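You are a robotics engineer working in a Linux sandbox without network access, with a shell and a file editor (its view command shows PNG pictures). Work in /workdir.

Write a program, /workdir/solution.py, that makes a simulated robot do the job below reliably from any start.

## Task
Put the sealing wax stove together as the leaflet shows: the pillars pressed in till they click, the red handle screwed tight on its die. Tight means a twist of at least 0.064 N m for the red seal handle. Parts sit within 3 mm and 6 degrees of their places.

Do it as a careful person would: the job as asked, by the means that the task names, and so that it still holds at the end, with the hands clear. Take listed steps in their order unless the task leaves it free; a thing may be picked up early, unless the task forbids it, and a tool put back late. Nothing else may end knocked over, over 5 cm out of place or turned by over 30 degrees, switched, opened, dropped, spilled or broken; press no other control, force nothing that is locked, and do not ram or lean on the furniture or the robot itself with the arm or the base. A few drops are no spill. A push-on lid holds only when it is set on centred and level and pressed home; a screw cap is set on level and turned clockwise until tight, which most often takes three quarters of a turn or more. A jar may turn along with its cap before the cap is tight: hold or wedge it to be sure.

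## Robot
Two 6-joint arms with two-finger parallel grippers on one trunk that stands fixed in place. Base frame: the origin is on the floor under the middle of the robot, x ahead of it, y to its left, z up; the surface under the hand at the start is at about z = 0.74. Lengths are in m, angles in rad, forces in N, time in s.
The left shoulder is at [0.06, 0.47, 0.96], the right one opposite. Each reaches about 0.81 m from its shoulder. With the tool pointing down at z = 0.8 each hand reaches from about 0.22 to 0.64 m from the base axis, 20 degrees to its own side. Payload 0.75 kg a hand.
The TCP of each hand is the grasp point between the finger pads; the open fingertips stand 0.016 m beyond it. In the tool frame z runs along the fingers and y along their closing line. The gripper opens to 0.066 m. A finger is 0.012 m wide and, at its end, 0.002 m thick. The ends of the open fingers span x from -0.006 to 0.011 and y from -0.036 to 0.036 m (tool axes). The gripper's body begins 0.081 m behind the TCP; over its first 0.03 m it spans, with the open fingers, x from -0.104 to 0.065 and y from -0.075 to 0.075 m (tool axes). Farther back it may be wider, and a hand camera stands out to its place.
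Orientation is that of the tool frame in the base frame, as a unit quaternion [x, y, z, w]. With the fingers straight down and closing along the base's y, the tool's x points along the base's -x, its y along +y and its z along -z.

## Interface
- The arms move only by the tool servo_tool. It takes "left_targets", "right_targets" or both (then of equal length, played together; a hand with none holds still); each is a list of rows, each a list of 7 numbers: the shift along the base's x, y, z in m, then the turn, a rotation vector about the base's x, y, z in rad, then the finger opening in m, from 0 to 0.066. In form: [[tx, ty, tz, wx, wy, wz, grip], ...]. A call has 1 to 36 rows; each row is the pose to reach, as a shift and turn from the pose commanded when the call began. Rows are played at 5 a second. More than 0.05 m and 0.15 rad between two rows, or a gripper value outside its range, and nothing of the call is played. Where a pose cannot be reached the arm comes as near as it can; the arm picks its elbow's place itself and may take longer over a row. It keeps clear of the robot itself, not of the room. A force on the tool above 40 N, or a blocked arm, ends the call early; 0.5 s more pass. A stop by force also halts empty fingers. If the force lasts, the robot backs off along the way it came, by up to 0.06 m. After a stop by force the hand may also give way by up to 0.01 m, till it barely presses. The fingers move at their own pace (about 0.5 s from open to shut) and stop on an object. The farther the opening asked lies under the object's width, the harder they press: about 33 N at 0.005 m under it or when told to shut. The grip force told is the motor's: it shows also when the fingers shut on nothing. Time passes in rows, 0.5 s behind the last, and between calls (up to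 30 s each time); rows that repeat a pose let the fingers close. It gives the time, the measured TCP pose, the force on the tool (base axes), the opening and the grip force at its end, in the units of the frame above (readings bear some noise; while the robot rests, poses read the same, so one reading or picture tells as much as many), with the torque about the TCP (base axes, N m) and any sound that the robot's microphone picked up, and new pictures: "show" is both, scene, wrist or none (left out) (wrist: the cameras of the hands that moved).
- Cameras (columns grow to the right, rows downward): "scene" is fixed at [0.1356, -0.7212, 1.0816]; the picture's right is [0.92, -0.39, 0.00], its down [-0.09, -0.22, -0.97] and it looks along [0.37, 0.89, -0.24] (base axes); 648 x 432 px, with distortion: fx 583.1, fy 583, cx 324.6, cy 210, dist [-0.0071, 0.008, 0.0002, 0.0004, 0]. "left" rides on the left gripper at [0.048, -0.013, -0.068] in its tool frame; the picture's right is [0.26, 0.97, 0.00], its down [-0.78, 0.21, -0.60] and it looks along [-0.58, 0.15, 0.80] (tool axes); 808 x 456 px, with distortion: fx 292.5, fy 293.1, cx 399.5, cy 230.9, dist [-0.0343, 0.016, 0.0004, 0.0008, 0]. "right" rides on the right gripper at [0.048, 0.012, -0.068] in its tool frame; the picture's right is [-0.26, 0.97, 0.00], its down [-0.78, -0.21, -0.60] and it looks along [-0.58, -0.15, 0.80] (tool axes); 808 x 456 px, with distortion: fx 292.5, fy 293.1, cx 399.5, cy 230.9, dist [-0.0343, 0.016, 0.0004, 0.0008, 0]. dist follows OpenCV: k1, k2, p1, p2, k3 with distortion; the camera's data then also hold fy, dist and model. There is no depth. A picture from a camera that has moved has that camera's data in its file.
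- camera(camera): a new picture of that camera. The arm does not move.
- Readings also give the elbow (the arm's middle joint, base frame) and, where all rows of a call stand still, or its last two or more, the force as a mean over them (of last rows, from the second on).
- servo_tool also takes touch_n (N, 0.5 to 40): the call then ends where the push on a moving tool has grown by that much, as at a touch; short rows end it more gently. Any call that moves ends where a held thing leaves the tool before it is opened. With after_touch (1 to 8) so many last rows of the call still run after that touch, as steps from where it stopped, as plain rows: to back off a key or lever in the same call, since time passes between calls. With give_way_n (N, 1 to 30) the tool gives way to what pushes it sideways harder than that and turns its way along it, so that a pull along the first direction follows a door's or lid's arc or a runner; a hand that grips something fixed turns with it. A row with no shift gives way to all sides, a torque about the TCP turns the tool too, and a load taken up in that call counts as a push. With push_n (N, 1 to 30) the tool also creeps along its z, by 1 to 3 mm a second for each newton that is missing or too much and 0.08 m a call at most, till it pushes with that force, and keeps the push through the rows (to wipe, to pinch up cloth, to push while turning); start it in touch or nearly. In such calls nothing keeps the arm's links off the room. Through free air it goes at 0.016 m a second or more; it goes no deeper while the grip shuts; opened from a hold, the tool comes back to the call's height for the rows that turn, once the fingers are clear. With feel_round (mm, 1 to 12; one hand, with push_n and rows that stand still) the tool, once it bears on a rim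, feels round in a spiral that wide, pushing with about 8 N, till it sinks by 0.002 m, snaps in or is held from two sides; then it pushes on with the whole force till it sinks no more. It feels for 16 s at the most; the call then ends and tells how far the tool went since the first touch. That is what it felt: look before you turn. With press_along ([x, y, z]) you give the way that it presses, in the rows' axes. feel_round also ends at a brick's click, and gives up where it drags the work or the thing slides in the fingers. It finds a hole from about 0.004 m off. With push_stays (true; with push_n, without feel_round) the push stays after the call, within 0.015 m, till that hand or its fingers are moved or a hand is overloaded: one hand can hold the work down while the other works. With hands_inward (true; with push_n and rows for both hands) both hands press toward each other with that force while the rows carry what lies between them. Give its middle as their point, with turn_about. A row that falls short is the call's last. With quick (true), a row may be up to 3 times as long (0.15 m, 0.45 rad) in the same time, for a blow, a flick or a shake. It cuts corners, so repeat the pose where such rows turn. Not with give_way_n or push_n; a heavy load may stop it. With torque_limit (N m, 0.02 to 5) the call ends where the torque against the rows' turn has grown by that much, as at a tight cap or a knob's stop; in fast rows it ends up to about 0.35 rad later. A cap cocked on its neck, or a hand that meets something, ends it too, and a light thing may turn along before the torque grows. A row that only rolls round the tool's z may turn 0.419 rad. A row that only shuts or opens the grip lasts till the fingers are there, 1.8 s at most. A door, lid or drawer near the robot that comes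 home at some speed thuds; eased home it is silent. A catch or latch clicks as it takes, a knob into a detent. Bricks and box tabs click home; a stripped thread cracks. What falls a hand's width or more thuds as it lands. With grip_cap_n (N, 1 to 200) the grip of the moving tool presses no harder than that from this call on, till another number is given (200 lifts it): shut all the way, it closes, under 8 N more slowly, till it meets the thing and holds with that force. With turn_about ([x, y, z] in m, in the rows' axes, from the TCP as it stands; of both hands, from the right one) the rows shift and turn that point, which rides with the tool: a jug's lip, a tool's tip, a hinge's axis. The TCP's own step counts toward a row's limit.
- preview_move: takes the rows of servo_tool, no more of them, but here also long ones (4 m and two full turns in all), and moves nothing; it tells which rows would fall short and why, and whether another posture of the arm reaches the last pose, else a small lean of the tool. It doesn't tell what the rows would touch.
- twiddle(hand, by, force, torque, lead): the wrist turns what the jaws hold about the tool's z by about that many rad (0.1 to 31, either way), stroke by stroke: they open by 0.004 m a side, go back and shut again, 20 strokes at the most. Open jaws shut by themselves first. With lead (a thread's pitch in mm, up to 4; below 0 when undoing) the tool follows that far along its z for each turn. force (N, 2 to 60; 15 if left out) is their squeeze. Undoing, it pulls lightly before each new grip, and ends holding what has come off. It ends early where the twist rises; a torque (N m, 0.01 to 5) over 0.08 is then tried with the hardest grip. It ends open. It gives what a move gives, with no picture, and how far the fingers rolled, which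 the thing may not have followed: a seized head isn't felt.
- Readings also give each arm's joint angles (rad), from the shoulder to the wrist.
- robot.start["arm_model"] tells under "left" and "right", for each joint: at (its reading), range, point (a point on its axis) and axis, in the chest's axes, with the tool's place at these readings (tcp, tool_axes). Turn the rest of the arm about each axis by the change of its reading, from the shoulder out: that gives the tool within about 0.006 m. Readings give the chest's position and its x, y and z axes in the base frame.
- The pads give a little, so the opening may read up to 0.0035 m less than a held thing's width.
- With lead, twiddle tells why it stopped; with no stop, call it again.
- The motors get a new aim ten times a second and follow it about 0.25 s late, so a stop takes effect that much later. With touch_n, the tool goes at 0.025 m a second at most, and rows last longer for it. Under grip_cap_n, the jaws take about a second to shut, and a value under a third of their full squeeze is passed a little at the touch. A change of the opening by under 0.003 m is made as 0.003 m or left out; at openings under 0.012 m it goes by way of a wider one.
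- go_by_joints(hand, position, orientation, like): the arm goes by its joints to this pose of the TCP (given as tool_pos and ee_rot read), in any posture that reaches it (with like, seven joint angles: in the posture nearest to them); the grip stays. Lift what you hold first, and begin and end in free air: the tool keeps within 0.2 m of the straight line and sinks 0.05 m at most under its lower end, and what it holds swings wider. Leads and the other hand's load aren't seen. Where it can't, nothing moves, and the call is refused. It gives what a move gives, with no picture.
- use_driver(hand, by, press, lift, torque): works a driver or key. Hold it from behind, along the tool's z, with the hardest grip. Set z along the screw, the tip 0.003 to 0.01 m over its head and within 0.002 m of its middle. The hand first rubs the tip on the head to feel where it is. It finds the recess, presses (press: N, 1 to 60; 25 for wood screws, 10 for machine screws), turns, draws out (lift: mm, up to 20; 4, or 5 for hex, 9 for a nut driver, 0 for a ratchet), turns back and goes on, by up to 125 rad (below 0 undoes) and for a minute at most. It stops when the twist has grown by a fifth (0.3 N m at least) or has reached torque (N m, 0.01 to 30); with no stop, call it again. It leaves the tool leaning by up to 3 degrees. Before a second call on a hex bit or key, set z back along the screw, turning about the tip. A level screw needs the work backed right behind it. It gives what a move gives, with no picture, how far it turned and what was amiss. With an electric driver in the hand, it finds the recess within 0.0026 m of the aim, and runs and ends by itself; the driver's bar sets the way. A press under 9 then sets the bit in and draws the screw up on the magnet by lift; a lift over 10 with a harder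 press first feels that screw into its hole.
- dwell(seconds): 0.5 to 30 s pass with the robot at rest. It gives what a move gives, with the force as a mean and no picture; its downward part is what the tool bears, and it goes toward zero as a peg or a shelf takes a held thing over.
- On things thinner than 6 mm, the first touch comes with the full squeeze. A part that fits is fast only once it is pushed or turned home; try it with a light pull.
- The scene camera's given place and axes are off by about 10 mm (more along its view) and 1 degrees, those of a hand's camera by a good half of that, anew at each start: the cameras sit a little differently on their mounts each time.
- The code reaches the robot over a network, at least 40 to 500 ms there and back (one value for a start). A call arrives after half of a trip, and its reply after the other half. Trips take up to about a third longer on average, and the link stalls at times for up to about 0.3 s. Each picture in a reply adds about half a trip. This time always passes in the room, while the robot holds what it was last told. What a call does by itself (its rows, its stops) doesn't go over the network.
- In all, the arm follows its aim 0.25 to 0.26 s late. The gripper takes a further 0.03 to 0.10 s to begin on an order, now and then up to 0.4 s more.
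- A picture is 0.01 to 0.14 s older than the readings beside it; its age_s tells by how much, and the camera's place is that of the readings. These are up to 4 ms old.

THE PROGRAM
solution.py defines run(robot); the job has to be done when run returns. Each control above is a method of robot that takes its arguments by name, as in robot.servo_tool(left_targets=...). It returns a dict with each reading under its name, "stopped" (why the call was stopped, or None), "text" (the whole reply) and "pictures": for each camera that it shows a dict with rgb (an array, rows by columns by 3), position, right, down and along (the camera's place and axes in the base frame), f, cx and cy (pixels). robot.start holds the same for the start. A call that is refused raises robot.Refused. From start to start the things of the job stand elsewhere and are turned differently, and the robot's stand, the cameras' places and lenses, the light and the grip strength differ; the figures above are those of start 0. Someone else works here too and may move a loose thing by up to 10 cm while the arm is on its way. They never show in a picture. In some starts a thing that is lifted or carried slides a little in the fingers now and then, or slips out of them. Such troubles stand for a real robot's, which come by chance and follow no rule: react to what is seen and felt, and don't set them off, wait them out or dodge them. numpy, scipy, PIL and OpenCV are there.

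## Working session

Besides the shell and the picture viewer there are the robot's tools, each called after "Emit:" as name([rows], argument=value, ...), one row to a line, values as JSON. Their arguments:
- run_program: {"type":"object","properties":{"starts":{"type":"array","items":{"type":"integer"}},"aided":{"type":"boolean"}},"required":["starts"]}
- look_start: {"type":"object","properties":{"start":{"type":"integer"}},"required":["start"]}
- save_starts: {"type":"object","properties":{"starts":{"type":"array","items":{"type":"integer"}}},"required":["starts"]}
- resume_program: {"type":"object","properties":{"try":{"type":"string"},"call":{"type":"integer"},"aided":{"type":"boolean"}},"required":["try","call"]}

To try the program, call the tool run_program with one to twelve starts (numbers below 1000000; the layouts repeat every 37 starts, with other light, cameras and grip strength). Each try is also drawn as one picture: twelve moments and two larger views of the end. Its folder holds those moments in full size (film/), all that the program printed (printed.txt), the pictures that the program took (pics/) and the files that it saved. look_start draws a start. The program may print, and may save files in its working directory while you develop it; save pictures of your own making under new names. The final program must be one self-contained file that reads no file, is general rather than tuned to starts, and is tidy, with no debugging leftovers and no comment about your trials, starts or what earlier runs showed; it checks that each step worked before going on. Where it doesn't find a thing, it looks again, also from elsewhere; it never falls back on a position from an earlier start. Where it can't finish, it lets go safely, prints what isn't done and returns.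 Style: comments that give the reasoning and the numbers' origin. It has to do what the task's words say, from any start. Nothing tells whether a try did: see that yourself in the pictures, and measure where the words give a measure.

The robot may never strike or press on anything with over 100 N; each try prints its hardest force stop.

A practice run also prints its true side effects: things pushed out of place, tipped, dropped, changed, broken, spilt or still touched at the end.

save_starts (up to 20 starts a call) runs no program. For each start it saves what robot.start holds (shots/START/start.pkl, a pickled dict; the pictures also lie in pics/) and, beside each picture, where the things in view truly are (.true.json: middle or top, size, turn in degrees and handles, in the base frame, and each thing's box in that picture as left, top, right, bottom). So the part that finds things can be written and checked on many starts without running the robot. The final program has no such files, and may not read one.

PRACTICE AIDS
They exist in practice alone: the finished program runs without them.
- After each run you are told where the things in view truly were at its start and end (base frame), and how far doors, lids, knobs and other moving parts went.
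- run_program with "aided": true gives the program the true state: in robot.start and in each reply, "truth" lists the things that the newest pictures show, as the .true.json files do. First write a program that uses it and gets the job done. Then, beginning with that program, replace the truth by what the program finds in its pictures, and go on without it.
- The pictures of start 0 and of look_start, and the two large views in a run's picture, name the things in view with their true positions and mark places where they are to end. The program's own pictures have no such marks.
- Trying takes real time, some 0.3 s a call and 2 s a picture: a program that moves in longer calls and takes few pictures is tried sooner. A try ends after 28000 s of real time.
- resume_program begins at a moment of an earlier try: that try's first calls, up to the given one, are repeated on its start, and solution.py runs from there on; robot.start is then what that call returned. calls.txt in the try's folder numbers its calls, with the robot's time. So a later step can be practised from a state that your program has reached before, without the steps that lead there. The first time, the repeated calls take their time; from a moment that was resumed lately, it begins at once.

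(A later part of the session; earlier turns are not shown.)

Emit:
run_program(starts=[30,32,36,25,2,5,35,9], aided=true)

```text
start 30: the program ran to its end; ended at 566 s after 409 calls; force stops 0; side effects: none; picture: runs/025_start30/film.png
truly, at the start (base frame, m): tea light middle [0.492, 0.351, 0.757], turned -52.0 degrees; copper hob plate middle [0.365, 0.14, 0.761], turned -90.0 degrees; wax melting spoon middle [0.506, -0.281, 0.754], turned 175.0 degrees; square brass seal die middle [0.446, -0.177, 0.76], turned -31.0 degrees; brass pillar middle [0.425, 0.24, 0.78], turned 90.0 degrees; brass pillar middle [0.425, 0.3, 0.78], turned 90.0 degrees; brass pillar middle [0.495, 0.24, 0.78], turned 90.0 degrees; brass pillar middle [0.495, 0.3, 0.78], turned 90.0 degrees; red seal handle middle [0.623, -0.103, 0.757], turned 2.0 degrees; wax project board middle [0.455, 0.05, 0.75], turned -90.0 degrees; walnut stove base middle [0.505, 0.03, 0.784], turned -90.0 degrees
truly, at the end (base frame, m): tea light middle [0.505, 0.081, 0.765], turned -88.0 degrees; copper hob plate middle [0.505, 0.08, 0.812], turned -90.0 degrees; wax melting spoon middle [0.504, 0.035, 0.814], turned -90.0 degrees; square brass seal die middle [0.447, -0.125, 0.759], turned -12.0 degrees; brass pillar middle [0.525, 0.102, 0.787], turned 94.0 degrees; brass pillar middle [0.483, 0.102, 0.787], turned -32.0 degrees; brass pillar middle [0.526, 0.06, 0.787], turned 74.0 degrees; brass pillar middle [0.484, 0.06, 0.787], turned 59.0 degrees; red seal handle middle [0.623, -0.097, 0.757], turned 61.0 degrees; wax project board middle [0.455, 0.05, 0.75], turned -90.0 degrees
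Mishap: the tea light slipped out of the fingers
Mishap: the pillar slipped out of the fingers
Mishap: the spoon slipped out of the fingers
Mishap: the die slipped out of the fingers
Mishap: the fingers shut to 0.0 mm on the die
Mishap: the fingers shut to 0.0 mm on the die
Mishap: the fingers shut to 0.0 mm on the die
Mishap: the fingers shut to 0.0 mm on the die
Mishap: the fingers shut to 0.0 mm on the die
Mishap: the fingers shut to 0.0 mm on the die
Mishap: the fingers shut to 0.0 mm on the die
Not done: die, handle.

start 32: the program ran to its end; ended at 1009 s after 550 calls; force stops 0; side effects: none; picture: runs/025_start32/film.png
truly, at the start (base frame, m): tea light middle [0.38, 0.016, 0.757], turned -163.0 degrees; copper hob plate middle [0.365, 0.14, 0.761], turned -90.0 degrees; wax melting spoon middle [0.37, -0.163, 0.758], turned -43.0 degrees; square brass seal die middle [0.536, -0.25, 0.76], turned -134.0 degrees; brass pillar middle [0.425, 0.24, 0.78], turned 90.0 degrees; brass pillar middle [0.425, 0.3, 0.78], turned 90.0 degrees; brass pillar middle [0.495, 0.24, 0.78], turned 90.0 degrees; brass pillar middle [0.495, 0.3, 0.78], turned 90.0 degrees; red seal handle middle [0.622, -0.039, 0.757], turned 4.0 degrees; wax project board middle [0.455, 0.05, 0.75], turned -90.0 degrees; walnut stove base middle [0.505, 0.03, 0.784], turned -90.0 degrees
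truly, at the end (base frame, m): tea light middle [0.504, 0.081, 0.765], turned 60.0 degrees; copper hob plate middle [0.504, 0.081, 0.812], turned -90.0 degrees; wax melting spoon middle [0.419, -0.065, 0.757], turned -83.0 degrees; square brass seal die middle [0.536, -0.25, 0.76], turned -134.0 degrees; brass pillar middle [0.525, 0.102, 0.787], turned 32.0 degrees; brass pillar middle [0.483, 0.102, 0.787], turned 76.0 degrees; brass pillar middle [0.525, 0.06, 0.787], turned 76.0 degrees; brass pillar middle [0.483, 0.06, 0.787], turned 90.0 degrees; red seal handle middle [0.622, -0.035, 0.757], turned 56.0 degrees; wax project board middle [0.455, 0.05, 0.75], turned -90.0 degrees
Mishap: the tea light slipped out of the fingers
Mishap: the hob slipped out of the fingers
Mishap: the spoon slipped out of the fingers
Mishap: the spoon is not to be found
Mishap: the spoon is not to be found
Mishap: the spoon is not to be found
Mishap: the spoon is not to be found
Mishap: the spoon is not to be found
Mishap: the spoon is not to be found
Mishap: the spoon is not to be found
Not done: spoon, die, handle.

start 36: the program ran to its end; ended at 597 s after 536 calls; force stops 4, the hardest at 48 N; side effects: none; picture: runs/025_start36/film.png
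truly, at the start (base frame, m): tea light middle [0.328, 0.337, 0.757], turned 140.0 degrees; copper hob plate middle [0.365, 0.14, 0.761], turned -90.0 degrees; wax melting spoon middle [0.393, -0.157, 0.758], turned -105.0 degrees; square brass seal die middle [0.493, -0.095, 0.76], turned 96.0 degrees; brass pillar middle [0.425, 0.24, 0.78], turned 90.0 degrees; brass pillar middle [0.425, 0.3, 0.78], turned 90.0 degrees; brass pillar middle [0.495, 0.24, 0.78], turned 90.0 degrees; brass pillar middle [0.495, 0.3, 0.78], turned 90.0 degrees; red seal handle middle [0.454, -0.259, 0.759], turned 135.0 degrees; wax project board middle [0.455, 0.05, 0.75], turned -90.0 degrees; walnut stove base middle [0.505, 0.03, 0.784], turned -90.0 degrees
truly, at the end (base frame, m): tea light middle [0.503, 0.082, 0.765], turned 103.0 degrees; copper hob plate middle [0.365, 0.14, 0.761], turned -90.0 degrees; wax melting spoon middle [0.392, -0.156, 0.758], turned -105.0 degrees; square brass seal die middle [0.493, -0.095, 0.76], turned 96.0 degrees; brass pillar middle [0.525, 0.103, 0.787], turned 136.0 degrees; brass pillar middle [0.425, 0.3, 0.78], turned 90.0 degrees; brass pillar middle [0.525, 0.061, 0.787], turned 75.0 degrees; brass pillar middle [0.495, 0.3, 0.78], turned 90.0 degrees; red seal handle middle [0.451, -0.262, 0.759], turned -155.0 degrees; wax project board middle [0.455, 0.05, 0.75], turned -90.0 degrees
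Mishap: the tea light slipped out of the fingers
Mishap: the pillar slipped out of the fingers
Mishap: a pillar didn't click
Mishap: a pillar didn't click
Mishap: a pillar didn't click
Mishap: a pillar didn't click
Mishap: a pillar didn't click
Mishap: a pillar didn't click
Mishap: a pillar didn't click
Not done: pillar, pillar, pillar, hob, spoon, die, handle.

start 25: the program ran to its end; ended at 791 s after 541 calls; force stops 0; side effects: none; picture: runs/025_start25/film.png
truly, at the start (base frame, m): tea light middle [0.458, 0.374, 0.757], turned -32.0 degrees; copper hob plate middle [0.365, 0.14, 0.761], turned -90.0 degrees; wax melting spoon middle [0.341, -0.107, 0.754], turned 23.0 degrees; square brass seal die middle [0.438, -0.262, 0.76], turned -87.0 degrees; brass pillar middle [0.425, 0.24, 0.78], turned 90.0 degrees; brass pillar middle [0.425, 0.3, 0.78], turned 90.0 degrees; brass pillar middle [0.495, 0.24, 0.78], turned 90.0 degrees; brass pillar middle [0.495, 0.3, 0.78], turned 90.0 degrees; red seal handle middle [0.624, -0.076, 0.757], turned 50.0 degrees; wax project board middle [0.455, 0.05, 0.75], turned -90.0 degrees; walnut stove base middle [0.505, 0.03, 0.784], turned -90.0 degrees
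truly, at the end (base frame, m): tea light middle [0.535, 0.173, 0.757], turned -47.0 degrees; copper hob plate middle [0.503, 0.081, 0.812], turned -89.0 degrees; wax melting spoon middle [0.503, 0.036, 0.814], turned -90.0 degrees; square brass seal die middle [0.479, -0.039, 0.768], turned -90.0 degrees; brass pillar middle [0.524, 0.102, 0.787], turned 105.0 degrees; brass pillar middle [0.482, 0.102, 0.787], turned 100.0 degrees; brass pillar middle [0.524, 0.06, 0.787], turned 93.0 degrees; brass pillar middle [0.482, 0.06, 0.787], turned 42.0 degrees; red seal handle middle [0.717, -0.095, 0.752], turned 10.0 degrees; wax project board middle [0.455, 0.05, 0.75], turned -90.0 degrees
Mishap: the tea light slipped out of the fingers
Mishap: the hob slipped out of the fingers
Mishap: the spoon slipped out of the fingers
Mishap: the die slipped out of the fingers
Mishap: the handle can't be got hold of
Mishap: the handle can't be got hold of
Mishap: the handle can't be got hold of
Mishap: the handle can't be got hold of
Mishap: the handle can't be got hold of
Mishap: the handle can't be got hold of
Mishap: the handle can't be got hold of
Mishap: the handle can't be got hold of
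Not done: handle.

start 2: the program ran to its end; ended at 1935 s after 926 calls; force stops 1, the hardest at 40 N; side effects: none; picture: runs/025_start2/film.png
truly, at the start (base frame, m): tea light middle [0.334, 0.283, 0.757], turned -111.0 degrees; copper hob plate middle [0.365, 0.14, 0.761], turned -90.0 degrees; wax melting spoon middle [0.387, -0.244, 0.754], turned 64.0 degrees; square brass seal die middle [0.474, -0.199, 0.76], turned -25.0 degrees; brass pillar middle [0.425, 0.24, 0.78], turned 90.0 degrees; brass pillar middle [0.425, 0.3, 0.78], turned 90.0 degrees; brass pillar middle [0.495, 0.24, 0.78], turned 90.0 degrees; brass pillar middle [0.495, 0.3, 0.78], turned 90.0 degrees; red seal handle middle [0.387, -0.019, 0.759], turned 67.0 degrees; wax project board middle [0.455, 0.05, 0.75], turned -90.0 degrees; walnut stove base middle [0.505, 0.03, 0.784], turned -90.0 degrees
truly, at the end (base frame, m): tea light middle [0.503, 0.082, 0.765], turned -90.0 degrees; copper hob plate middle [0.365, 0.14, 0.761], turned -90.0 degrees; wax melting spoon middle [0.386, -0.244, 0.754], turned 65.0 degrees; square brass seal die middle [0.474, -0.198, 0.76], turned -25.0 degrees; brass pillar middle [0.523, 0.103, 0.787], turned 74.0 degrees; brass pillar middle [0.482, 0.103, 0.787], turned -29.0 degrees; brass pillar middle [0.524, 0.061, 0.787], turned 72.0 degrees; brass pillar middle [0.482, 0.061, 0.787], turned 112.0 degrees; red seal handle middle [0.386, -0.017, 0.759], turned 74.0 degrees; wax project board middle [0.455, 0.051, 0.75], turned -90.0 degrees
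Mishap: the tea light slipped out of the fingers
Mishap: the pillar slipped out of the fingers
Mishap: the pillar slipped out of the fingers
Mishap: a pillar didn't click
Mishap: a pillar didn't click
Mishap: the pillar can't be got hold of
Mishap: a pillar didn't click
Mishap: a pillar didn't click
Mishap: a pillar didn't click
Mishap: a pillar didn't click
Not done: pillar, hob, spoon, die, handle.

start 5: the program ran to its end; ended at 639 s after 366 calls; force stops 4, the hardest at 50 N; side effects: none; picture: runs/025_start5/film.png
truly, at the start (base frame, m): tea light middle [0.301, 0.262, 0.757], turned -123.0 degrees; copper hob plate middle [0.365, 0.14, 0.761], turned -90.0 degrees; wax melting spoon middle [0.335, -0.137, 0.754], turned -40.0 degrees; square brass seal die middle [0.393, -0.042, 0.76], turned 50.0 degrees; brass pillar middle [0.425, 0.24, 0.78], turned 90.0 degrees; brass pillar middle [0.425, 0.3, 0.78], turned 90.0 degrees; brass pillar middle [0.495, 0.24, 0.78], turned 90.0 degrees; brass pillar middle [0.495, 0.3, 0.78], turned 90.0 degrees; red seal handle middle [0.602, -0.126, 0.759], turned 149.0 degrees; wax project board middle [0.455, 0.05, 0.75], turned -90.0 degrees; walnut stove base middle [0.505, 0.03, 0.784], turned -90.0 degrees
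truly, at the end (base frame, m): tea light middle [0.505, 0.079, 0.765], turned -136.0 degrees; copper hob plate middle [0.365, 0.14, 0.761], turned -90.0 degrees; wax melting spoon middle [0.335, -0.137, 0.754], turned -40.0 degrees; square brass seal die middle [0.393, -0.042, 0.76], turned 50.0 degrees; brass pillar middle [0.425, 0.24, 0.78], turned 90.0 degrees; brass pillar middle [0.425, 0.3, 0.78], turned 90.0 degrees; brass pillar middle [0.59, 0.058, 0.753], turned 107.0 degrees; brass pillar middle [0.495, 0.3, 0.78], turned 90.0 degrees; red seal handle middle [0.6, -0.126, 0.759], turned 154.0 degrees; wax project board middle [0.455, 0.05, 0.75], turned -90.0 degrees
Mishap: the tea light slipped out of the fingers
Mishap: the pillar slipped out of the fingers
Mishap: a pillar didn't click
Mishap: a pillar didn't click
Mishap: a pillar didn't click
Mishap: a pillar didn't click
Mishap: a pillar didn't click
Mishap: a pillar didn't click
Mishap: a pillar didn't click
Not done: pillar, pillar, pillar, pillar, hob, spoon, die, handle.

start 35: the program ran to its end; ended at 754 s after 398 calls; force stops 0; side effects: none; picture: runs/025_start35/film.png
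truly, at the start (base frame, m): tea light middle [0.458, 0.398, 0.756], turned -166.0 degrees; copper hob plate middle [0.365, 0.14, 0.761], turned -90.0 degrees; wax melting spoon middle [0.329, -0.2, 0.75], turned 0.0 degrees; square brass seal die middle [0.628, -0.182, 0.757], turned -12.0 degrees; brass pillar middle [0.425, 0.24, 0.78], turned 90.0 degrees; brass pillar middle [0.425, 0.3, 0.78], turned 90.0 degrees; brass pillar middle [0.495, 0.24, 0.78], turned 90.0 degrees; brass pillar middle [0.495, 0.3, 0.78], turned 90.0 degrees; red seal handle middle [0.305, -0.035, 0.759], turned 157.0 degrees; wax project board middle [0.455, 0.05, 0.75], turned -90.0 degrees; walnut stove base middle [0.505, 0.03, 0.784], turned -90.0 degrees
truly, at the end (base frame, m): tea light middle [0.504, 0.08, 0.765], turned 60.0 degrees; copper hob plate middle [0.503, 0.081, 0.812], turned -90.0 degrees; wax melting spoon middle [0.503, 0.035, 0.814], turned -89.0 degrees; square brass seal die middle [0.48, -0.039, 0.768], turned 87.0 degrees; brass pillar middle [0.525, 0.102, 0.787], turned 61.0 degrees; brass pillar middle [0.483, 0.102, 0.787], turned 75.0 degrees; brass pillar middle [0.525, 0.06, 0.787], turned 76.0 degrees; brass pillar middle [0.483, 0.06, 0.787], turned 91.0 degrees; red seal handle middle [0.48, -0.039, 0.807], turned -111.0 degrees; wax project board middle [0.455, 0.05, 0.75], turned -90.0 degrees
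Mishap: the spoon slipped out of the fingers
Mishap: the die slipped out of the fingers
Mishap: the handle slipped out of the fingers
The stove is assembled.

start 9: the program ran to its end; ended at 743 s after 396 calls; force stops 4, the hardest at 40 N; side effects: none; picture: runs/025_start9/film.png
truly, at the start (base frame, m): tea light middle [0.319, 0.067, 0.757], turned -113.0 degrees; copper hob plate middle [0.365, 0.14, 0.761], turned -90.0 degrees; wax melting spoon middle [0.316, -0.097, 0.754], turned 69.0 degrees; square brass seal die middle [0.601, -0.27, 0.76], turned 108.0 degrees; brass pillar middle [0.425, 0.24, 0.78], turned 90.0 degrees; brass pillar middle [0.425, 0.3, 0.78], turned 90.0 degrees; brass pillar middle [0.495, 0.24, 0.78], turned 90.0 degrees; brass pillar middle [0.495, 0.3, 0.78], turned 90.0 degrees; red seal handle middle [0.422, -0.155, 0.759], turned -60.0 degrees; walnut stove base middle [0.505, 0.03, 0.784], turned -90.0 degrees; wax project board middle [0.455, 0.05, 0.75], turned -90.0 degrees
truly, at the end (base frame, m): tea light middle [0.505, 0.081, 0.765], turned -44.0 degrees; copper hob plate middle [0.365, 0.14, 0.761], turned -90.0 degrees; wax melting spoon middle [0.316, -0.097, 0.754], turned 69.0 degrees; square brass seal die middle [0.601, -0.27, 0.76], turned 108.0 degrees; brass pillar middle [0.526, 0.101, 0.787], turned 77.0 degrees; brass pillar middle [0.425, 0.3, 0.78], turned 90.0 degrees; brass pillar middle [0.526, 0.059, 0.787], turned 76.0 degrees; brass pillar middle [0.484, 0.059, 0.787], turned -26.0 degrees; red seal handle middle [0.422, -0.154, 0.759], turned -59.0 degrees; wax project board middle [0.455, 0.05, 0.75], turned -90.0 degrees
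Mishap: the pillar slipped out of the fingers
Mishap: a pillar didn't click
Mishap: a pillar didn't click
Mishap: a pillar didn't click
Mishap: a pillar didn't click
Mishap: a pillar didn't click
Mishap: a pillar didn't click
Mishap: a pillar didn't click
Not done: pillar, pillar, hob, spoon, die, handle.
```

```bash
cd /workdir/dev; ls; wc -l m_*.py; cat lo.sh; ls ../runs | tail -20
```

```text
T4.pkl
T4b.pkl
b1.py
build.py
e1.py
e10.py
e11.py
e2.py
e3.py
e4.py
e5.py
e6.py
e7.py
e8.py
e9.py
ed.py
ed1.py
f1.py
f2.py
f3.py
f4.py
f5.py
g1.py
g2.py
g3.py
g4.py
k1.py
kin0.py
lg.py
lo.sh
m_arm.py
m_find.py
m_fit.py
m_geo.py
m_job.py
m_kin.py
m_model.py
m_plan.py
m_scene.py
m_view.py
m_work.py
o1.py
o2.py
o3.py
o4.py
o5.py
o6.py
old_work.txt
ov.py
p1.py
p2.py
p3.py
p4.py
p5.py
p6.py
pr.py
q1.py
q2.py
q3.py
q4.py
q5.py
q6.py
r_a.pkl
r_b.pkl
res.sh
rv.py
s0.py
s1.py
s2.py
s3.py
s4.py
s5.py
s6.py
s7.py
s8.py
survey.pkl
t1.py
t2.py
x1.py
x2.py
x_10.py
x_3.py
x_4.py
x_5.py
x_6.py
x_7.py
x_8.py
x_9.py
x_base.py
x_common.py
x_drop.py
x_job.py
x_res.py
x_run.py
x_tw.py
z1.py
z2.py
z3.py
z4.py
z5.py
z6.py
z7.py
   216 m_arm.py
    79 m_find.py
   199 m_fit.py
   313 m_geo.py
   305 m_job.py
   159 m_kin.py
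   128 m_model.py
   190 m_plan.py
   270 m_scene.py
    80 m_view.py
   406 m_work.py
  2345 total
#!/bin/bash
# digest of a run's log
for d in /workdir/runs/$1; do echo "== $(basename $d) $(tail -1 $d/log.txt)"; grep -E "TROUBLE|PLAN|!!|STROKES|False|scan" $d/log.txt | grep -v "snap None" | cut -c1-${2:-130}; echo "twists $(grep TWIST $d/log.txt | awk '{print $3}' | tr '\n' ' ') snaps $(grep -c 'snap' $d/log.txt)"; done
022_start16
022_start19
022_start20
022_start21
022_start23
022_start25
022_start27
022_start28
022_start29
022_start34
023_start16
024_start20
025_start2
025_start25
025_start30
025_start32
025_start35
025_start36
025_start5
025_start9
```

```bash
cd /workdir/dev; cat m_job.py
```

```text
from m_work import *
# ------------------------------------------------------------------ the job

CLICK = 1.5 * MM  # how far a standing pillar sinks as it clicks
PITCH = 1.33 * MM
THREAD = 3 * PITCH  # how far the handle sinks from being set on to being tight
STROKE_GAPE = 0.037  # 5 mm a side round the handle's bulb
# The pads slip on the bulb at about 0.0125 N m for each newton of grip.  16 N thus gives up to
# 0.2 N m, too little to turn the whole base on the felt: the grip is the slip clutch.
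STROKE_GRIP = 16
# The task asks for 0.064 N m; the wrist's friction and the reading's noise may each add 0.05.
TIGHT = 0.18


class Assembler(Worker):
    """The leaflet's steps, each checked before the next."""

    # ---- parts that only have to be set in their places

    def sits(self, hand, part, rise=0.0):
        """Look whether the part is in its place, where it may yet stand `rise` too high.

        Its recess leaves it a millimetre of play; on the rim it would stand 8 mm
        higher, or askew.  Pictures tell its place to 1 mm and its tilt to 3 degrees.
        """
        scene = self.scene
        part.T = scene.base.T @ shifted(scene.seat_like(part), np.clip(scene.miss(part)[0][2], 0, rise) * EZ)
        return self.sight(hand, part) and self.in_seat(part, rise)

    def in_seat(self, part, rise=0.0):
        off, turn = self.scene.miss(part)
        return part.known and norm(off[:2]) < 2.5 * MM and off[2] < rise + 3.5 * MM and turn < part.kind.askew

    def settled(self, hand, part, rise=0.0):
        """Whether the part is in its place; before giving up on it, it is looked at from another side."""
        if self.sits(hand, part, rise):
            return True
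        first = part.T, part.known
        self.look_at(apply(self.scene.base.T @ part.seat, part.kind.key), 0.14, 0.4)
        if not self.sits(self.busy, part, rise) and not part.known:
            part.T, part.known = first
        return self.in_seat(part, rise)

    def place(self, part):
        hand = self.fetch(part)
        self.lower_in(hand, part)
        self.let_go(hand, hand.held_width + 0.010)
        part.seated = self.settled(hand, part)
        if not part.seated:
            raise Trouble("the %s doesn't sit in its place" % part.name)

    # ---- pillars

    def fit_pillar(self, pillar):
        """Stand a pillar in its hole, unless it stands there already, and press it home."""
        if self.in_seat(pillar, CLICK):
            hand, R = self.pressing_hand(pillar)
        else:
            hand = self.fetch(pillar)
            hand.heard = ""
            self.lower_in(hand, pillar)
            self.let_go(hand, 0.022, 0)
            R = hand.T[:3, :3]
        self.press_home(hand, pillar, R)

    def pressing_hand(self, pillar):
        """Bring the better placed hand above a standing pillar; gives it and the tool's axes."""
        top = shifted(pillar.T, 0.02 * EZ)
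        plan = self.transfer(pillar, top, top)
        if plan.cost == np.inf:
            raise Trouble("no hand gets at the pillar")
        T = top @ plan.turn @ plan.grasp
        self.travel(plan.hand, backed(T, 0.04), 0.022)
        plan.hand.heard = ""
        return plan.hand, T[:3, :3]

    def press_home(self, hand, pillar, R):
        """Hold a standing pillar upright by its spigot and press on its shoulder till it clicks."""
        height, corner = 3.5, np.array([6.8 if R[2, 0] < 0 else -1.5, 0, 16]) * MM

        def shoulder(above=0.0):
            return apply(self.scene.base.T @ pillar.seat, (52 + above) * MM * EZ)

        self.move(hand, backed(pose(shoulder(height) - R @ corner, R), 0.006), step=0.015)
        for _ in range(4):
            if not self.sits(hand, pillar, CLICK):
                break
            self.move(hand, pose(shoulder(height) - R @ corner, R), step=0.004)
            hand.squeeze(0)
            if 3 * MM < hand.opening < 7 * MM:
                T = hand.centred(shoulder())
                self.bear_down(hand, shifted(T, (shoulder() - apply(T, corner)) * EZ))
            else:
                # Shut on the body is too low, shut on nothing too high.
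                height += 1.5 if hand.opening > 7 * MM else -1.5
            hand.squeeze(0.018)
            if "snap" in hand.heard:
                pillar.T, pillar.seated = self.scene.base.T @ pillar.seat, True
                break
            self.move(hand, backed(hand.T, 0.005), step=0.004)
        self.move(hand, backed(hand.T, 0.025), step=0.02, settle=False)
        if not pillar.seated:
            raise Trouble("a pillar didn't click")

    def bear_down(self, hand, T):
        """Press ever harder at this pose till something clicks, then ease off.

        The soft joints press the harder the farther the command lies beyond the
        touch.  They also give sideways, which tilts the pillar; the aim makes up for it.
        """
        q, way, aim = hand.joints_for(T, hand.q), np.eye(6)[1], np.zeros(3)
        for force in (4, 8, 12, 15, 18, 21, 24, 26, 28, 30, 30, 30):
            if hand.send([shifted(hand.commanded(q, way, -force * EZ), aim)]):
                return
            if "snap" in hand.heard:
                break
            aim -= (hand.T - T)[:3, 3] * (1, 1, 0)
        hand.send([shifted(hand.commanded(q, way * k, -force * k * EZ), aim * k) for k in (0.6, 0.3, 0)])

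    # ---- the handle

    def round_handle(self, T, turn):
        """A tool pose carried clockwise round the upright handle's axis."""
        axis = self.scene.base.T @ self.scene.handle.seat
        return nudged(T, np.r_[0, 0, 0, -turn * EZ], axis[:3, 3])

    def arc(self, T, first, last):
        return [self.round_handle(T, a) for a in np.linspace(first, last, 2 + int(abs(last - first) / 0.11))[1:]]

    def sweeps(self, hand, T, spare):
        """Poses all round the handle, from T on, and how far the hand can turn from each with this room to spare."""
        scene, step = self.scene, 5 * DEG
        poses = np.array([self.round_handle(T, k * step) for k in range(72)])
        q, bodies = hand.chain.inverse(poses @ inv(hand.T) @ hand.read), scene.obstacles(scene.handle)
        # With the elbow bent by less than 0.6 rad the hand strays from its circle by several mm.
        fine = (hand.strain(poses) < 1.6) & (q[:, 2] - hand.chain.crank > 0.6) & (np.abs(q - np.roll(q, 1, 0)).max(1) < 0.3)
        fine[fine] = [clearance(P, STROKE_GAPE, bodies) > spare for P in poses[fine]]
        return poses, np.array([np.argmin(np.r_[np.roll(fine, -k), False]) - 1 for k in range(72)]) * step

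    def plan_strokes(self):
        """The hand, first pose (in the base's frame) and sweep of the strokes: long, steep and with room to spare."""
        base, plans = self.scene.base.T, []
        for hand, lean, (spare, bonus) in product(self.hands, range(10, 65, 5), ((5 * MM, 30), (1.5 * MM, 0))):
            # Pinched this high, the fingertips pass over the end of the spoon.
            T = base @ self.scene.handle.seat @ pinches((0, 0, 58), 0, [lean])[0][0]
            poses, sweeps = self.sweeps(hand, T, spare)
            sweeps = np.minimum(sweeps, 150 * DEG)
            if sweeps.max() >= 20 * DEG:
                plans.append((sweeps.max() / DEG - 1.5 * lean + bonus, hand, inv(base) @ poses[sweeps.argmax()], sweeps.max()))
        if not plans:
            raise Trouble("no hand has room to turn the handle")
        return max(plans, key=SCORE)[1:]

    def on_handle(self, hand):
        return hand.centred((self.scene.base.T @ self.scene.handle.seat)[:3, 3])

    def stroke(self, hand, sweep):
        """Carry the hand clockwise round the handle; one newton downward keeps the die in its pocket."""
        self.move(hand, *self.arc(self.on_handle(hand), 0, sweep), settle=False, push=-EZ)

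    def bears_twist(self, hand):
        """Wind up the soft arm against the handle like a torque wrench; tells whether it held.

        The first 8 degrees or so only take up the play of the die and the pads.
        """
        T, heading = self.on_handle(hand), self.scene.base.T[:3, 0]
        way = np.sign(hand.joints_for(self.round_handle(T, 10 * DEG), hand.q) - hand.q)
        for turn in np.arange(2, 21, 2) * DEG:
            hand.send([hand.commanded(hand.joints_for(self.round_handle(T, turn), hand.q), way, -EZ)])
            self.check(hand)
            # Of all the joints the wrist's roll has the least friction, so the twist is reckoned from that alone.
            if hand.read[:3, 2] @ hand.reply[hand.name + "_torque"] / hand.T[2, 2] > TIGHT:
                return True
        # If the base turned along, the handle bore what it takes to turn 0.7 kg on felt: some 0.2 N m.
        self.look(hand)
        return angle(heading, self.scene.base.T[:3, 0]) > 4 * DEG

    def screw_tight(self, handle):
        """Turn the handle stroke by stroke till it is seen to sink no more and is felt to bear the twist."""
        hand, first, sweep = self.plan_strokes()
        scene, heights = self.scene, []
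        turn = int(np.ceil(2 * np.pi / sweep))  # strokes to a turn

        def ready():
            return shifted(scene.base.T @ first, 0.01 * EZ)

        def come_in():
            self.travel(hand, backed(ready(), 0.04), STROKE_GAPE)
            self.look(hand)
            self.move(hand, ready(), step=0.015)

        come_in()
        # Twice the thread's length allows for strokes that the handle doesn't follow.
        for _ in range(7 * turn):
            if not self.sits(hand, handle, THREAD):
                self.move(hand, backed(hand.T, 0.04))
                if not self.settled(hand, handle, THREAD):
                    raise Trouble("the handle doesn't stand on the die")
                come_in()
            heights.append(scene.miss(handle)[0][2])
            self.move(hand, scene.base.T @ first, step=0.005)
            if len(heights) > turn and heights[-1 - turn] - heights[-1] < 0.45 * PITCH and heights[-1] < THREAD / 2:
                hand.squeeze(0, 1.5 * STROKE_GRIP)
                if self.bears_twist(hand):
                    self.let_go(hand, STROKE_GAPE)
                    return
                hand.squeeze(STROKE_GAPE)
                self.move(hand, scene.base.T @ first, step=0.02)
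            hand.squeeze(0, STROKE_GRIP)
            self.stroke(hand, sweep)
            hand.squeeze(STROKE_GAPE)
            # On the way back the free hand may sag by 7 mm, so it goes 10 mm higher.
            self.move(hand, self.round_handle(ready(), sweep), *self.arc(ready(), sweep, 0))
        raise Trouble("the handle didn't come tight")

    def fit_handle(self, handle):
        if not self.in_seat(handle, THREAD):
            hand = self.fetch(handle)
            self.lower_in(hand, handle)
            # A first turn, where there is room for it, catches the thread before the fingers open.
            sweep = min(self.sweeps(hand, hand.T, 1.5 * MM)[1][0], 90 * DEG)
            if sweep > 0:
                self.stroke(hand, sweep)
            self.let_go(hand, STROKE_GAPE, 0.03)
        self.screw_tight(handle)
        handle.seated = True

    # ---- the whole

    def inspect(self):
        """Look from above whether the base and the loose parts on it are still in their places."""
        scene = self.scene
        view = self.look_at(apply(scene.base.T, (0, 0, 0.05)), 0.18) or self.look(self.busy)
        if view.misses_base:
            self.find_base()
        # Under the handle the die hardly shows, and it can't leave without the handle.
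        for part in [scene.hob, scene.spoon] + [scene.die] * (not self.in_seat(scene.handle, THREAD)):
            part.seated = part.seated and self.settled(self.busy, part)

    def recover(self, part):
        """After a mishap with this part: free the hand, and see how things stand."""
        hand = next((hand for hand in self.hands if hand.held), self.busy)
        hand.bad_poses.append(hand.T)
        if hand.held:
            self.lift(hand)
            self.look(hand)
            self.lay_aside(hand)
        else:
            self.let_go(hand, max(hand.grip, min(hand.opening + 0.012, OPEN)), 0.03)
        self.inspect()
        # A part that was lost over its place may have fallen into it.
        if part and not part.known and norm(self.scene.miss(part)[0]) < 0.05:
            in_place = self.settled(self.busy, part, THREAD * (part is self.scene.handle))
            part.seated = in_place and part.name not in ("pillar", "handle")

    def assemble(self):
        """Do the first step that isn't done, over and over; eight mishaps at one step are the end."""
        parts, mishaps, upset = self.scene.parts, Counter(), False
        steps = {"pillar": self.fit_pillar, "handle": self.fit_handle}
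        while max(mishaps.values(), default=0) < 8:
            part = next((part for part in parts if not part.seated), None)
            try:
                if upset:
                    self.recover(part)
                    upset = False
                elif part:
                    steps.get(part.name, self.place)(part)
                else:
                    self.inspect()
                    if all(part.seated for part in parts):
                        return
                    raise Trouble("a part is no longer in its place")
            except (Trouble, self.robot.Refused) as trouble:
                print("Mishap:", trouble)
                mishaps[part] += 1
                upset = True

    def finish(self):
        """Put down whatever is still held and take both hands clear."""
        for hand in sorted(self.hands, key=lambda hand: hand is not self.busy):
            with suppress(Trouble, self.robot.Refused):
                if hand.held:
                    self.set_down(hand, self.low_over_felt(hand))
            with suppress(Trouble, self.robot.Refused):
                if hand.held:
                    self.let_go(hand, OPEN)
                self.swing(hand, self.park_pose(hand))


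def run(robot):
    worker = Assembler(robot)
    try:
        views = worker.find_board()
        # A part that isn't found now is sought again when its step comes.
        with suppress(Trouble):
            worker.search(views, worker.scene.parts)
        worker.assemble()
    except (Trouble, robot.Refused) as trouble:
        print("Giving up:", trouble)
    if worker.scene is None:
        print("Not done: nothing is assembled.")
        return
    worker.finish()
    missing = [part.name for part in worker.scene.parts if not part.seated]
    print("Not done: " + ", ".join(missing) + "." if missing else "The stove is assembled.")
```

```bash
cd /workdir/dev; cat m_scene.py
```

```text
from m_plan import *
# ------------------------------------------------------- where everything is

SEARCH_MARGIN = 200  # mm round the felt: parts lie up to 100 mm off it, and may be moved as far again
FOUND = 0.4  # a part shows 50 to 85 % of its edges where it is; a fit to something else meets about 30
RESTING = spread((4, 4, 2), (10, 10, 8))
Hint = namedtuple("Hint", "quality margin part T place")


def refit(body, views, blockers, cov, tries=0, reaches=(10, 5, 3, 2), pivot=None):
    """Fit a body to these views, with cov for how far off it may be; `tries` random starts widen the search."""
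    def sample(view):
        return visible_edges(view, [body], blockers, 3)

    pivot = body.middle if pivot is None else pivot
    starts = [body.T] + (likely_poses(views, sample, body, cov, pivot, 2.5, tries) if tries else [])
    return best_fit(views, sample, body, starts, cov, reaches, pivot)


def track(part, view, blockers, stages, pivot=None, possible=lambda: True):
    """Refit a part in ever wider searches till one is good; tells the share of its edges that was met.

    A stage is (tries, cov, chance): the wider the search, the larger the share that it meets by chance.
    """
    before, fits = part.T, []
    for tries, cov, chance in stages:
        part.T = before
        fit = refit(part, [view], blockers, cov, tries, pivot=pivot)
        share = max(fit.share - chance, 0) * (fit.count > 25) * possible()
        fits.append((fit.hits * share, share, part.T))
        if share > 0.65:
            break
    _, share, T = max(fits, key=SCORE)
    part.T = T if share > FOUND else before
    return share


def stands_out(view, part):
    """The share of the part's outline that is filled with odd colours, less that of a ring 3 to 7 mm round it."""
    uv = view.project(apply(part.T, part.kind.points))
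    lo, hi = (np.clip(a, 0, (view.width - 1, view.height - 1)).astype(int) // 2 for a in (uv.min(0) - 20, uv.max(0) + 20))
    at = np.stack(np.meshgrid(np.arange(lo[0], hi[0] + 1), np.arange(lo[1], hi[1] + 1)), -1).reshape(-1, 2)
    at = at[view.shows(2 * at)]
    X, odd = view.eye + view.rays(2 * at), view.odd[at[:, 1], at[:, 0]]
    inside, near, far = (part.blocks(view.eye, X, grow * MM) for grow in (0, 3, 7))
    return odd[inside].sum() / max(inside.sum(), 1) - odd[far & ~near].sum() / max((far & ~near).sum(), 1)


class Scene:
    """The board, the base and the parts, all in the robot's base frame."""

    def __init__(self, work):
        self.work, self.floor = work, work[2, 3] - 2 * MM
        self.fixed = fixtures()
        for body in self.fixed:
            body.T = work
        self.rack = next(body for body in self.fixed if body.name == "rack")
        self.ground = Body("ground", [Box((-900, 900), (-900, 900), (-99, TABLE)), Box(*FELT, (-99, 0))], work)
        self.deck = Body("deck", [Box(*DECK)])
        self.base = Body("base", base_shape(), work)
        self.leaflet = None
        kind = kinds()

        def at(x, y, z, turn=0.0):
            return pose(np.multiply((x, y, z), MM), turn_z(turn))

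        sx, sy = STOVE
        self.tea_light = Part(kind["tea light"], at(sx, sy, 8))
        self.pillars = [Part(kind["pillar"], at(sx + x, sy + y, BASE_TOP - 8), work @ at(*slot, 3))
                        for (x, y), slot in zip(CORNERS, RACK_SLOTS)]
        self.hob = Part(kind["hob"], at(sx, sy, 62), work @ at(*HOB_RAILS, 12))
        self.spoon = Part(kind["spoon"], at(sx, sy, 56.6, -np.pi / 2))
        self.die = Part(kind["die"], at(*POCKET, 8))
        self.handle = Part(kind["handle"], at(*POCKET, 8 + 17.6))
        self.parts = [self.tea_light, *self.pillars, self.hob, self.spoon, self.die, self.handle]

    def things(self, but=None):
        """All that stands on the ground, as far as its place is known."""
        bodies = self.fixed[1:] + [self.base, self.leaflet] + [p for p in self.parts if p.known]
        return [b for b in bodies if b is not None and b is not but]

    def obstacles(self, but=None):
        return [self.ground, self.deck] + self.things(but)

    def free_spots(self, part):
        """Level poses on the felt, 5 cm from its rim and 8 cm apart, as far from other things as may be."""
        (x0, x1), (y0, y1) = FELT
        X = np.array([(x, y, 0) for x in range(x0 + 50, x1 - 49, 15) for y in range(y0 + 50, y1 - 49, 15)]) * MM
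        gaps, spots = room(apply(self.work, X), self.things(part)), []
        for k in np.argsort(-gaps, kind="stable"):
            if gaps[k] > 0.03 and all(norm(X[k] - spot) > 0.08 for spot in spots):
                spots.append(X[k])
        return [self.work @ pose(spot) for spot in spots]

    def level(self, T):
        """The pose on the felt with the place and heading of T."""
        T = inv(self.work) @ T
        return self.work @ pose((*T[:2, 3], 0), turn_z(np.arctan2(T[1, 0], T[0, 0])))

    def off_felt(self, X):
        """How far (mm) these points lie outside the felt's outline; below 0 inside."""
        x, y, _ = np.moveaxis(apply(inv(self.work), X) / MM, -1, 0)
        return np.max([FELT[0][0] - x, x - FELT[0][1], FELT[1][0] - y, y - FELT[1][1]], axis=0)

    def on_table(self, X):
        """Which of these points lie over the part of the table that is searched."""
        return (self.off_felt(X) < SEARCH_MARGIN) & (apply(inv(self.work), X)[..., 0] > (TABLE_EDGE + 8) * MM)

    def tops(self):
        """The rack, the base's slab and the hob on its pillars: wide enough for a part to come to lie on."""
        return [Body(body.name, body.bulk[:1], body.T) for body in [self.rack, self.base] + [self.hob] * self.hob.seated]

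    def patches(self, view):
        """Patches of pixels, by colour, that belong neither to the ground nor to a thing whose place is known."""
        uv = np.stack(np.meshgrid(np.arange(0, view.width, 2), np.arange(0, view.height, 2)), -1)
        green, blue, bright = (picture[::2, ::2] for picture in tints(view))
        X = view.on_level(uv, self.floor)
        off = self.off_felt(X)
        odd = seen = view.shows(uv) & (bright > 40) & self.on_table(X)
        # Each ground with where it surely shows and where it may.
        grounds = [(off < -10, off < 10), ((off > 10) & (off < 100), off > -10)]
        grounds += [[top.blocks(view.eye, X.reshape(-1, 3), grow * MM).reshape(off.shape) for grow in (-3, 2)]
                    for top in self.tops()]
        for k, (surely, maybe) in enumerate(grounds):
            for in_front, _ in grounds[max(k + 1, 2):]:
                surely = surely & ~in_front
            if (seen & surely).any():
                # Shadows shift the tints by up to 0.1 and 0.2; an overexposed red tells nothing.
                dg, db = (tint - np.median(tint[seen & surely]) for tint in (green, blue))
                clipped = np.clip(dg, 0, None) * (bright > 245)
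                odd = odd & ~(maybe & (np.hypot((dg - clipped) / 0.13, (db - clipped) / 0.22) < 1))
        on_hob = grounds[-1][0] & self.hob.seated
        for body in self.things():
            rest = Body(body.name, body.bulk[body.name in [top.name for top in self.tops()]:], body.T)
            odd[odd] &= ~rest.blocks(view.eye, X[odd], 2 * MM) | on_hob[odd]
        view.odd, view.field, found = odd, edge_field(view, 2), {}
        for colour, mask in (("odd", odd), ("red", odd & (green < -0.5))):
            count, label = cv2.connectedComponents(cv2.morphologyEx(mask.astype(np.uint8), cv2.MORPH_OPEN, np.ones((3, 3))))
            # Parts cover from 3 to 35 square cm.
            patches = [uv[label == k] for k in range(1, count)]
            found[colour] = [p for p in patches if 1e-4 < 4 * view.pixel_area(X[p[:, 1] // 2, p[:, 0] // 2]).sum() < 6e-3]
        return found

    def settle(self, part, eye):
        """One picture hardly tells how far off a part is: slide it along the sight line till it rests."""
        sight = part.middle - eye
        for _ in range(3):
            gap = room(apply(part.T, part.kind.points), [self.ground] + self.things(part)).min()
            part.T = shifted(part.T, sight * np.clip(gap, -0.01, 0.01) / abs(sight[2]))

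    def polish(self, view, part, T, cov, tries=0):
        """Fit a part that may lie near T, and rest it on what is under it; gives its quality, 0 to 2, and pose."""
        part.T = T
        for cov, tries in ((cov, tries), (RESTING, 0)):
            fit = refit(part, [view], self.things(part), cov, tries, (5, 3, 2))
            self.settle(part, view.eye)
        doubts = sum(norm(part.middle - p) < 0.02 for p in part.not_at)
        return fit.share + stands_out(view, part) - 0.25 * doubts, part.T

    def match(self, view, part, patch):
        """Lay the part on a patch of pixels every way it can rest; gives the best quality and pose."""
        kind, fits = part.kind, []
        under = view.on_level(patch.mean(0, keepdims=True), self.floor)
        levels = [self.work[2, 3] + TABLE * MM * (self.off_felt(under)[0] > 0)]
        levels += [apply(top.T, top.bulk[0].hi)[2] for top in self.tops() if top.blocks(view.eye, under)[0]]
        usual = max(levels) + apply(kind.rests[0], kind.key)[2]
        # Till it has been handled, a part lies the usual way.
        for rest in kind.rests if part.handled else kind.rests[:1]:
            arm = np.linalg.norm((apply(rest, kind.points) - apply(rest, kind.key))[:, :2], axis=1).max()
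            # A part that leans on the highest top there may have its foot on a lower one.
            height = min((level + apply(rest, kind.key)[2] for level in levels), key=lambda z: abs(z - usual))
            keys, tries = view.on_level(patch[::1 + len(patch) // 150], height), []
            # Headings are tried so close that no end of it moves by over 7 mm between them.
            for R in turn_z(np.linspace(0, 2 * np.pi, int(2 * np.pi * arm / (7 * MM)), endpoint=False)) @ rest[:3, :3]:
                part.T = pose(keys.mean(0) - R @ kind.key, R)
                X, T = part.edges(view.eye, 3 * MM)
                shown = ~part.blocks(view.eye, X)
                scores = field_scores(view, view.field, X[shown] + (keys - keys.mean(0))[:, None], T[shown]) / shown.sum()
                tries.append((scores.max(), pose(keys[scores.argmax()] - R @ kind.key, R)))
            quality, T = max((self.polish(view, part, T, RESTING) for _, T in sorted(tries, key=SCORE)[-3:]), key=SCORE)
            fits.append((quality, T))
            # A middling match may be a part that leans on something.
            if 0.5 < quality < 1.5:
                part.T = T
                quality, T = self.polish(view, part, T, part.sway(6 * MM), 6000)
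                fits.append((quality - 0.05, T))
        return max(fits, key=SCORE)

    def scan(self, view):
        """Seek the lost parts in a view, the surest match first; returns hints for a closer look.

        Seen whole, a part scores 1.2 to 1.9; other things stay under 1.35 from afar and 1.1 from near.
        """
        lost = [part for part in self.parts if not part.known]
        if not lost:
            return []
        patches, before = self.patches(view), [part.T for part in lost]
        matches = [(*self.match(view, part, patch), part, patch)
                   for part in lost for patch in patches[part.kind.colour]]
        hints = []
        for quality, T, part, patch in sorted(matches, key=SCORE, reverse=True):
            sights = view.eye + view.rays(patch)
            if part.known or any(p.known and p.blocks(view.eye, sights, 2 * MM).mean() > 0.5 for p in lost):
                continue
            part.T = T
            whole = view.shows(view.project(apply(T, part.kind.points))).mean() > 0.85
            needed = np.interp(norm(part.middle - view.eye), (0.22, 0.3, 0.42, 0.5), (1.15, 1.4, 1.4, 2)) if whole else 2
            part.known = quality > needed
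            if quality > 0.8:
                hints.append(Hint(quality, quality - needed, part, T, part.middle))
        for part, T in zip(lost, before):
            part.T = part.T if part.known else T
        return hints

    def find_leaflet(self, views):
        """It stands behind the board, and its paper is bluer than the table but not green like the felt."""
        length, half, slope = LEAFLET
        sheet, seen = rot(-slope * EY), []
        for view in views:
            rays, tint = sampled(view, np.dstack(tints(view)), 8)
            green, blue, _ = tint.T
            paper = (green < 0.06) & (blue > np.median(blue[green < 0.06]) + 0.15)
            seen.append((view.eye, rays, np.where(paper, 1, -0.5)))
        guess, sigma = apply(self.work, np.multiply((170, 40, TABLE), MM)), np.array([0.04, 0.1, 8 * DEG])

        def score(d):
            R, total = turn_z(d[:, 2]) @ sheet, -((d / sigma) ** 2).sum(1)
            for eye, rays, worth in seen:
                e, r = (eye - guess - d * (1, 1, 0))[:, None] @ R, rays @ R
                x, y = (e[..., k] - e[..., 2] * r[..., k] / np.minimum(r[..., 2], -1e-3) for k in (0, 1))
                total += ((x > 0) & (x < length * MM) & (np.abs(y) < half * MM)) @ worth
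            return total

        d = evolve(score, sigma, count=400)
        leaflet = Body("leaflet", leaflet_shape(), pose(guess + d * (1, 1, 0), turn_z(d[2])))
        fit = refit(leaflet, views, self.things(), spread((5, 8, 0.1), (0.01, 0.01, 1.5)))
        leaflet.debug = fit, score(d[None])[0]
        self.leaflet = leaflet

    def follow_base(self, view, far=False):
        """Refit the base, which may have been nudged or, if `far`, moved; False if it isn't there."""
        base, before = self.base, self.base.T
        stages = [(0, 3, 1), (1500, 10, 4)] + [(20000, 50, 15)] * far
        for tries, shift, turn in stages:
            base.T = self.level(before)
            fit = refit(base, [view], self.things(base), spread((shift, shift, 1.5), (0.4, 0.4, turn)), tries)
            view.base_fit = fit
            if fit.count >= 60 and fit.share > 0.55:
                for part in self.parts:
                    if part.seated:
                        part.T = base.T @ inv(before) @ part.T
                return True
            if fit.count < 60 and not (far or tries):
                # Too little of it shows to tell.
                base.T = before
                return True
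        base.T = before
        return False

    def miss(self, part):
        """The part's offset from its seat, in the base's frame, and how far it is tilted or turned from it."""
        T = inv(self.base.T) @ part.T
        seat = self.seat_like(part)
        foot = inv(seat) @ part.seat[:, 3]
        return (T @ foot - part.seat[:, 3])[:3], part.kind.turn_between(T, seat)

    def seat_like(self, part):
        """The part's seat in the base's frame, in the one of its like turns that is nearest to how it now lies."""
        seats = part.seat @ part.kind.turns
        return seats[(seats[:, :3, :3] * (inv(self.base.T) @ part.T)[:3, :3]).sum((1, 2)).argmax()]
```

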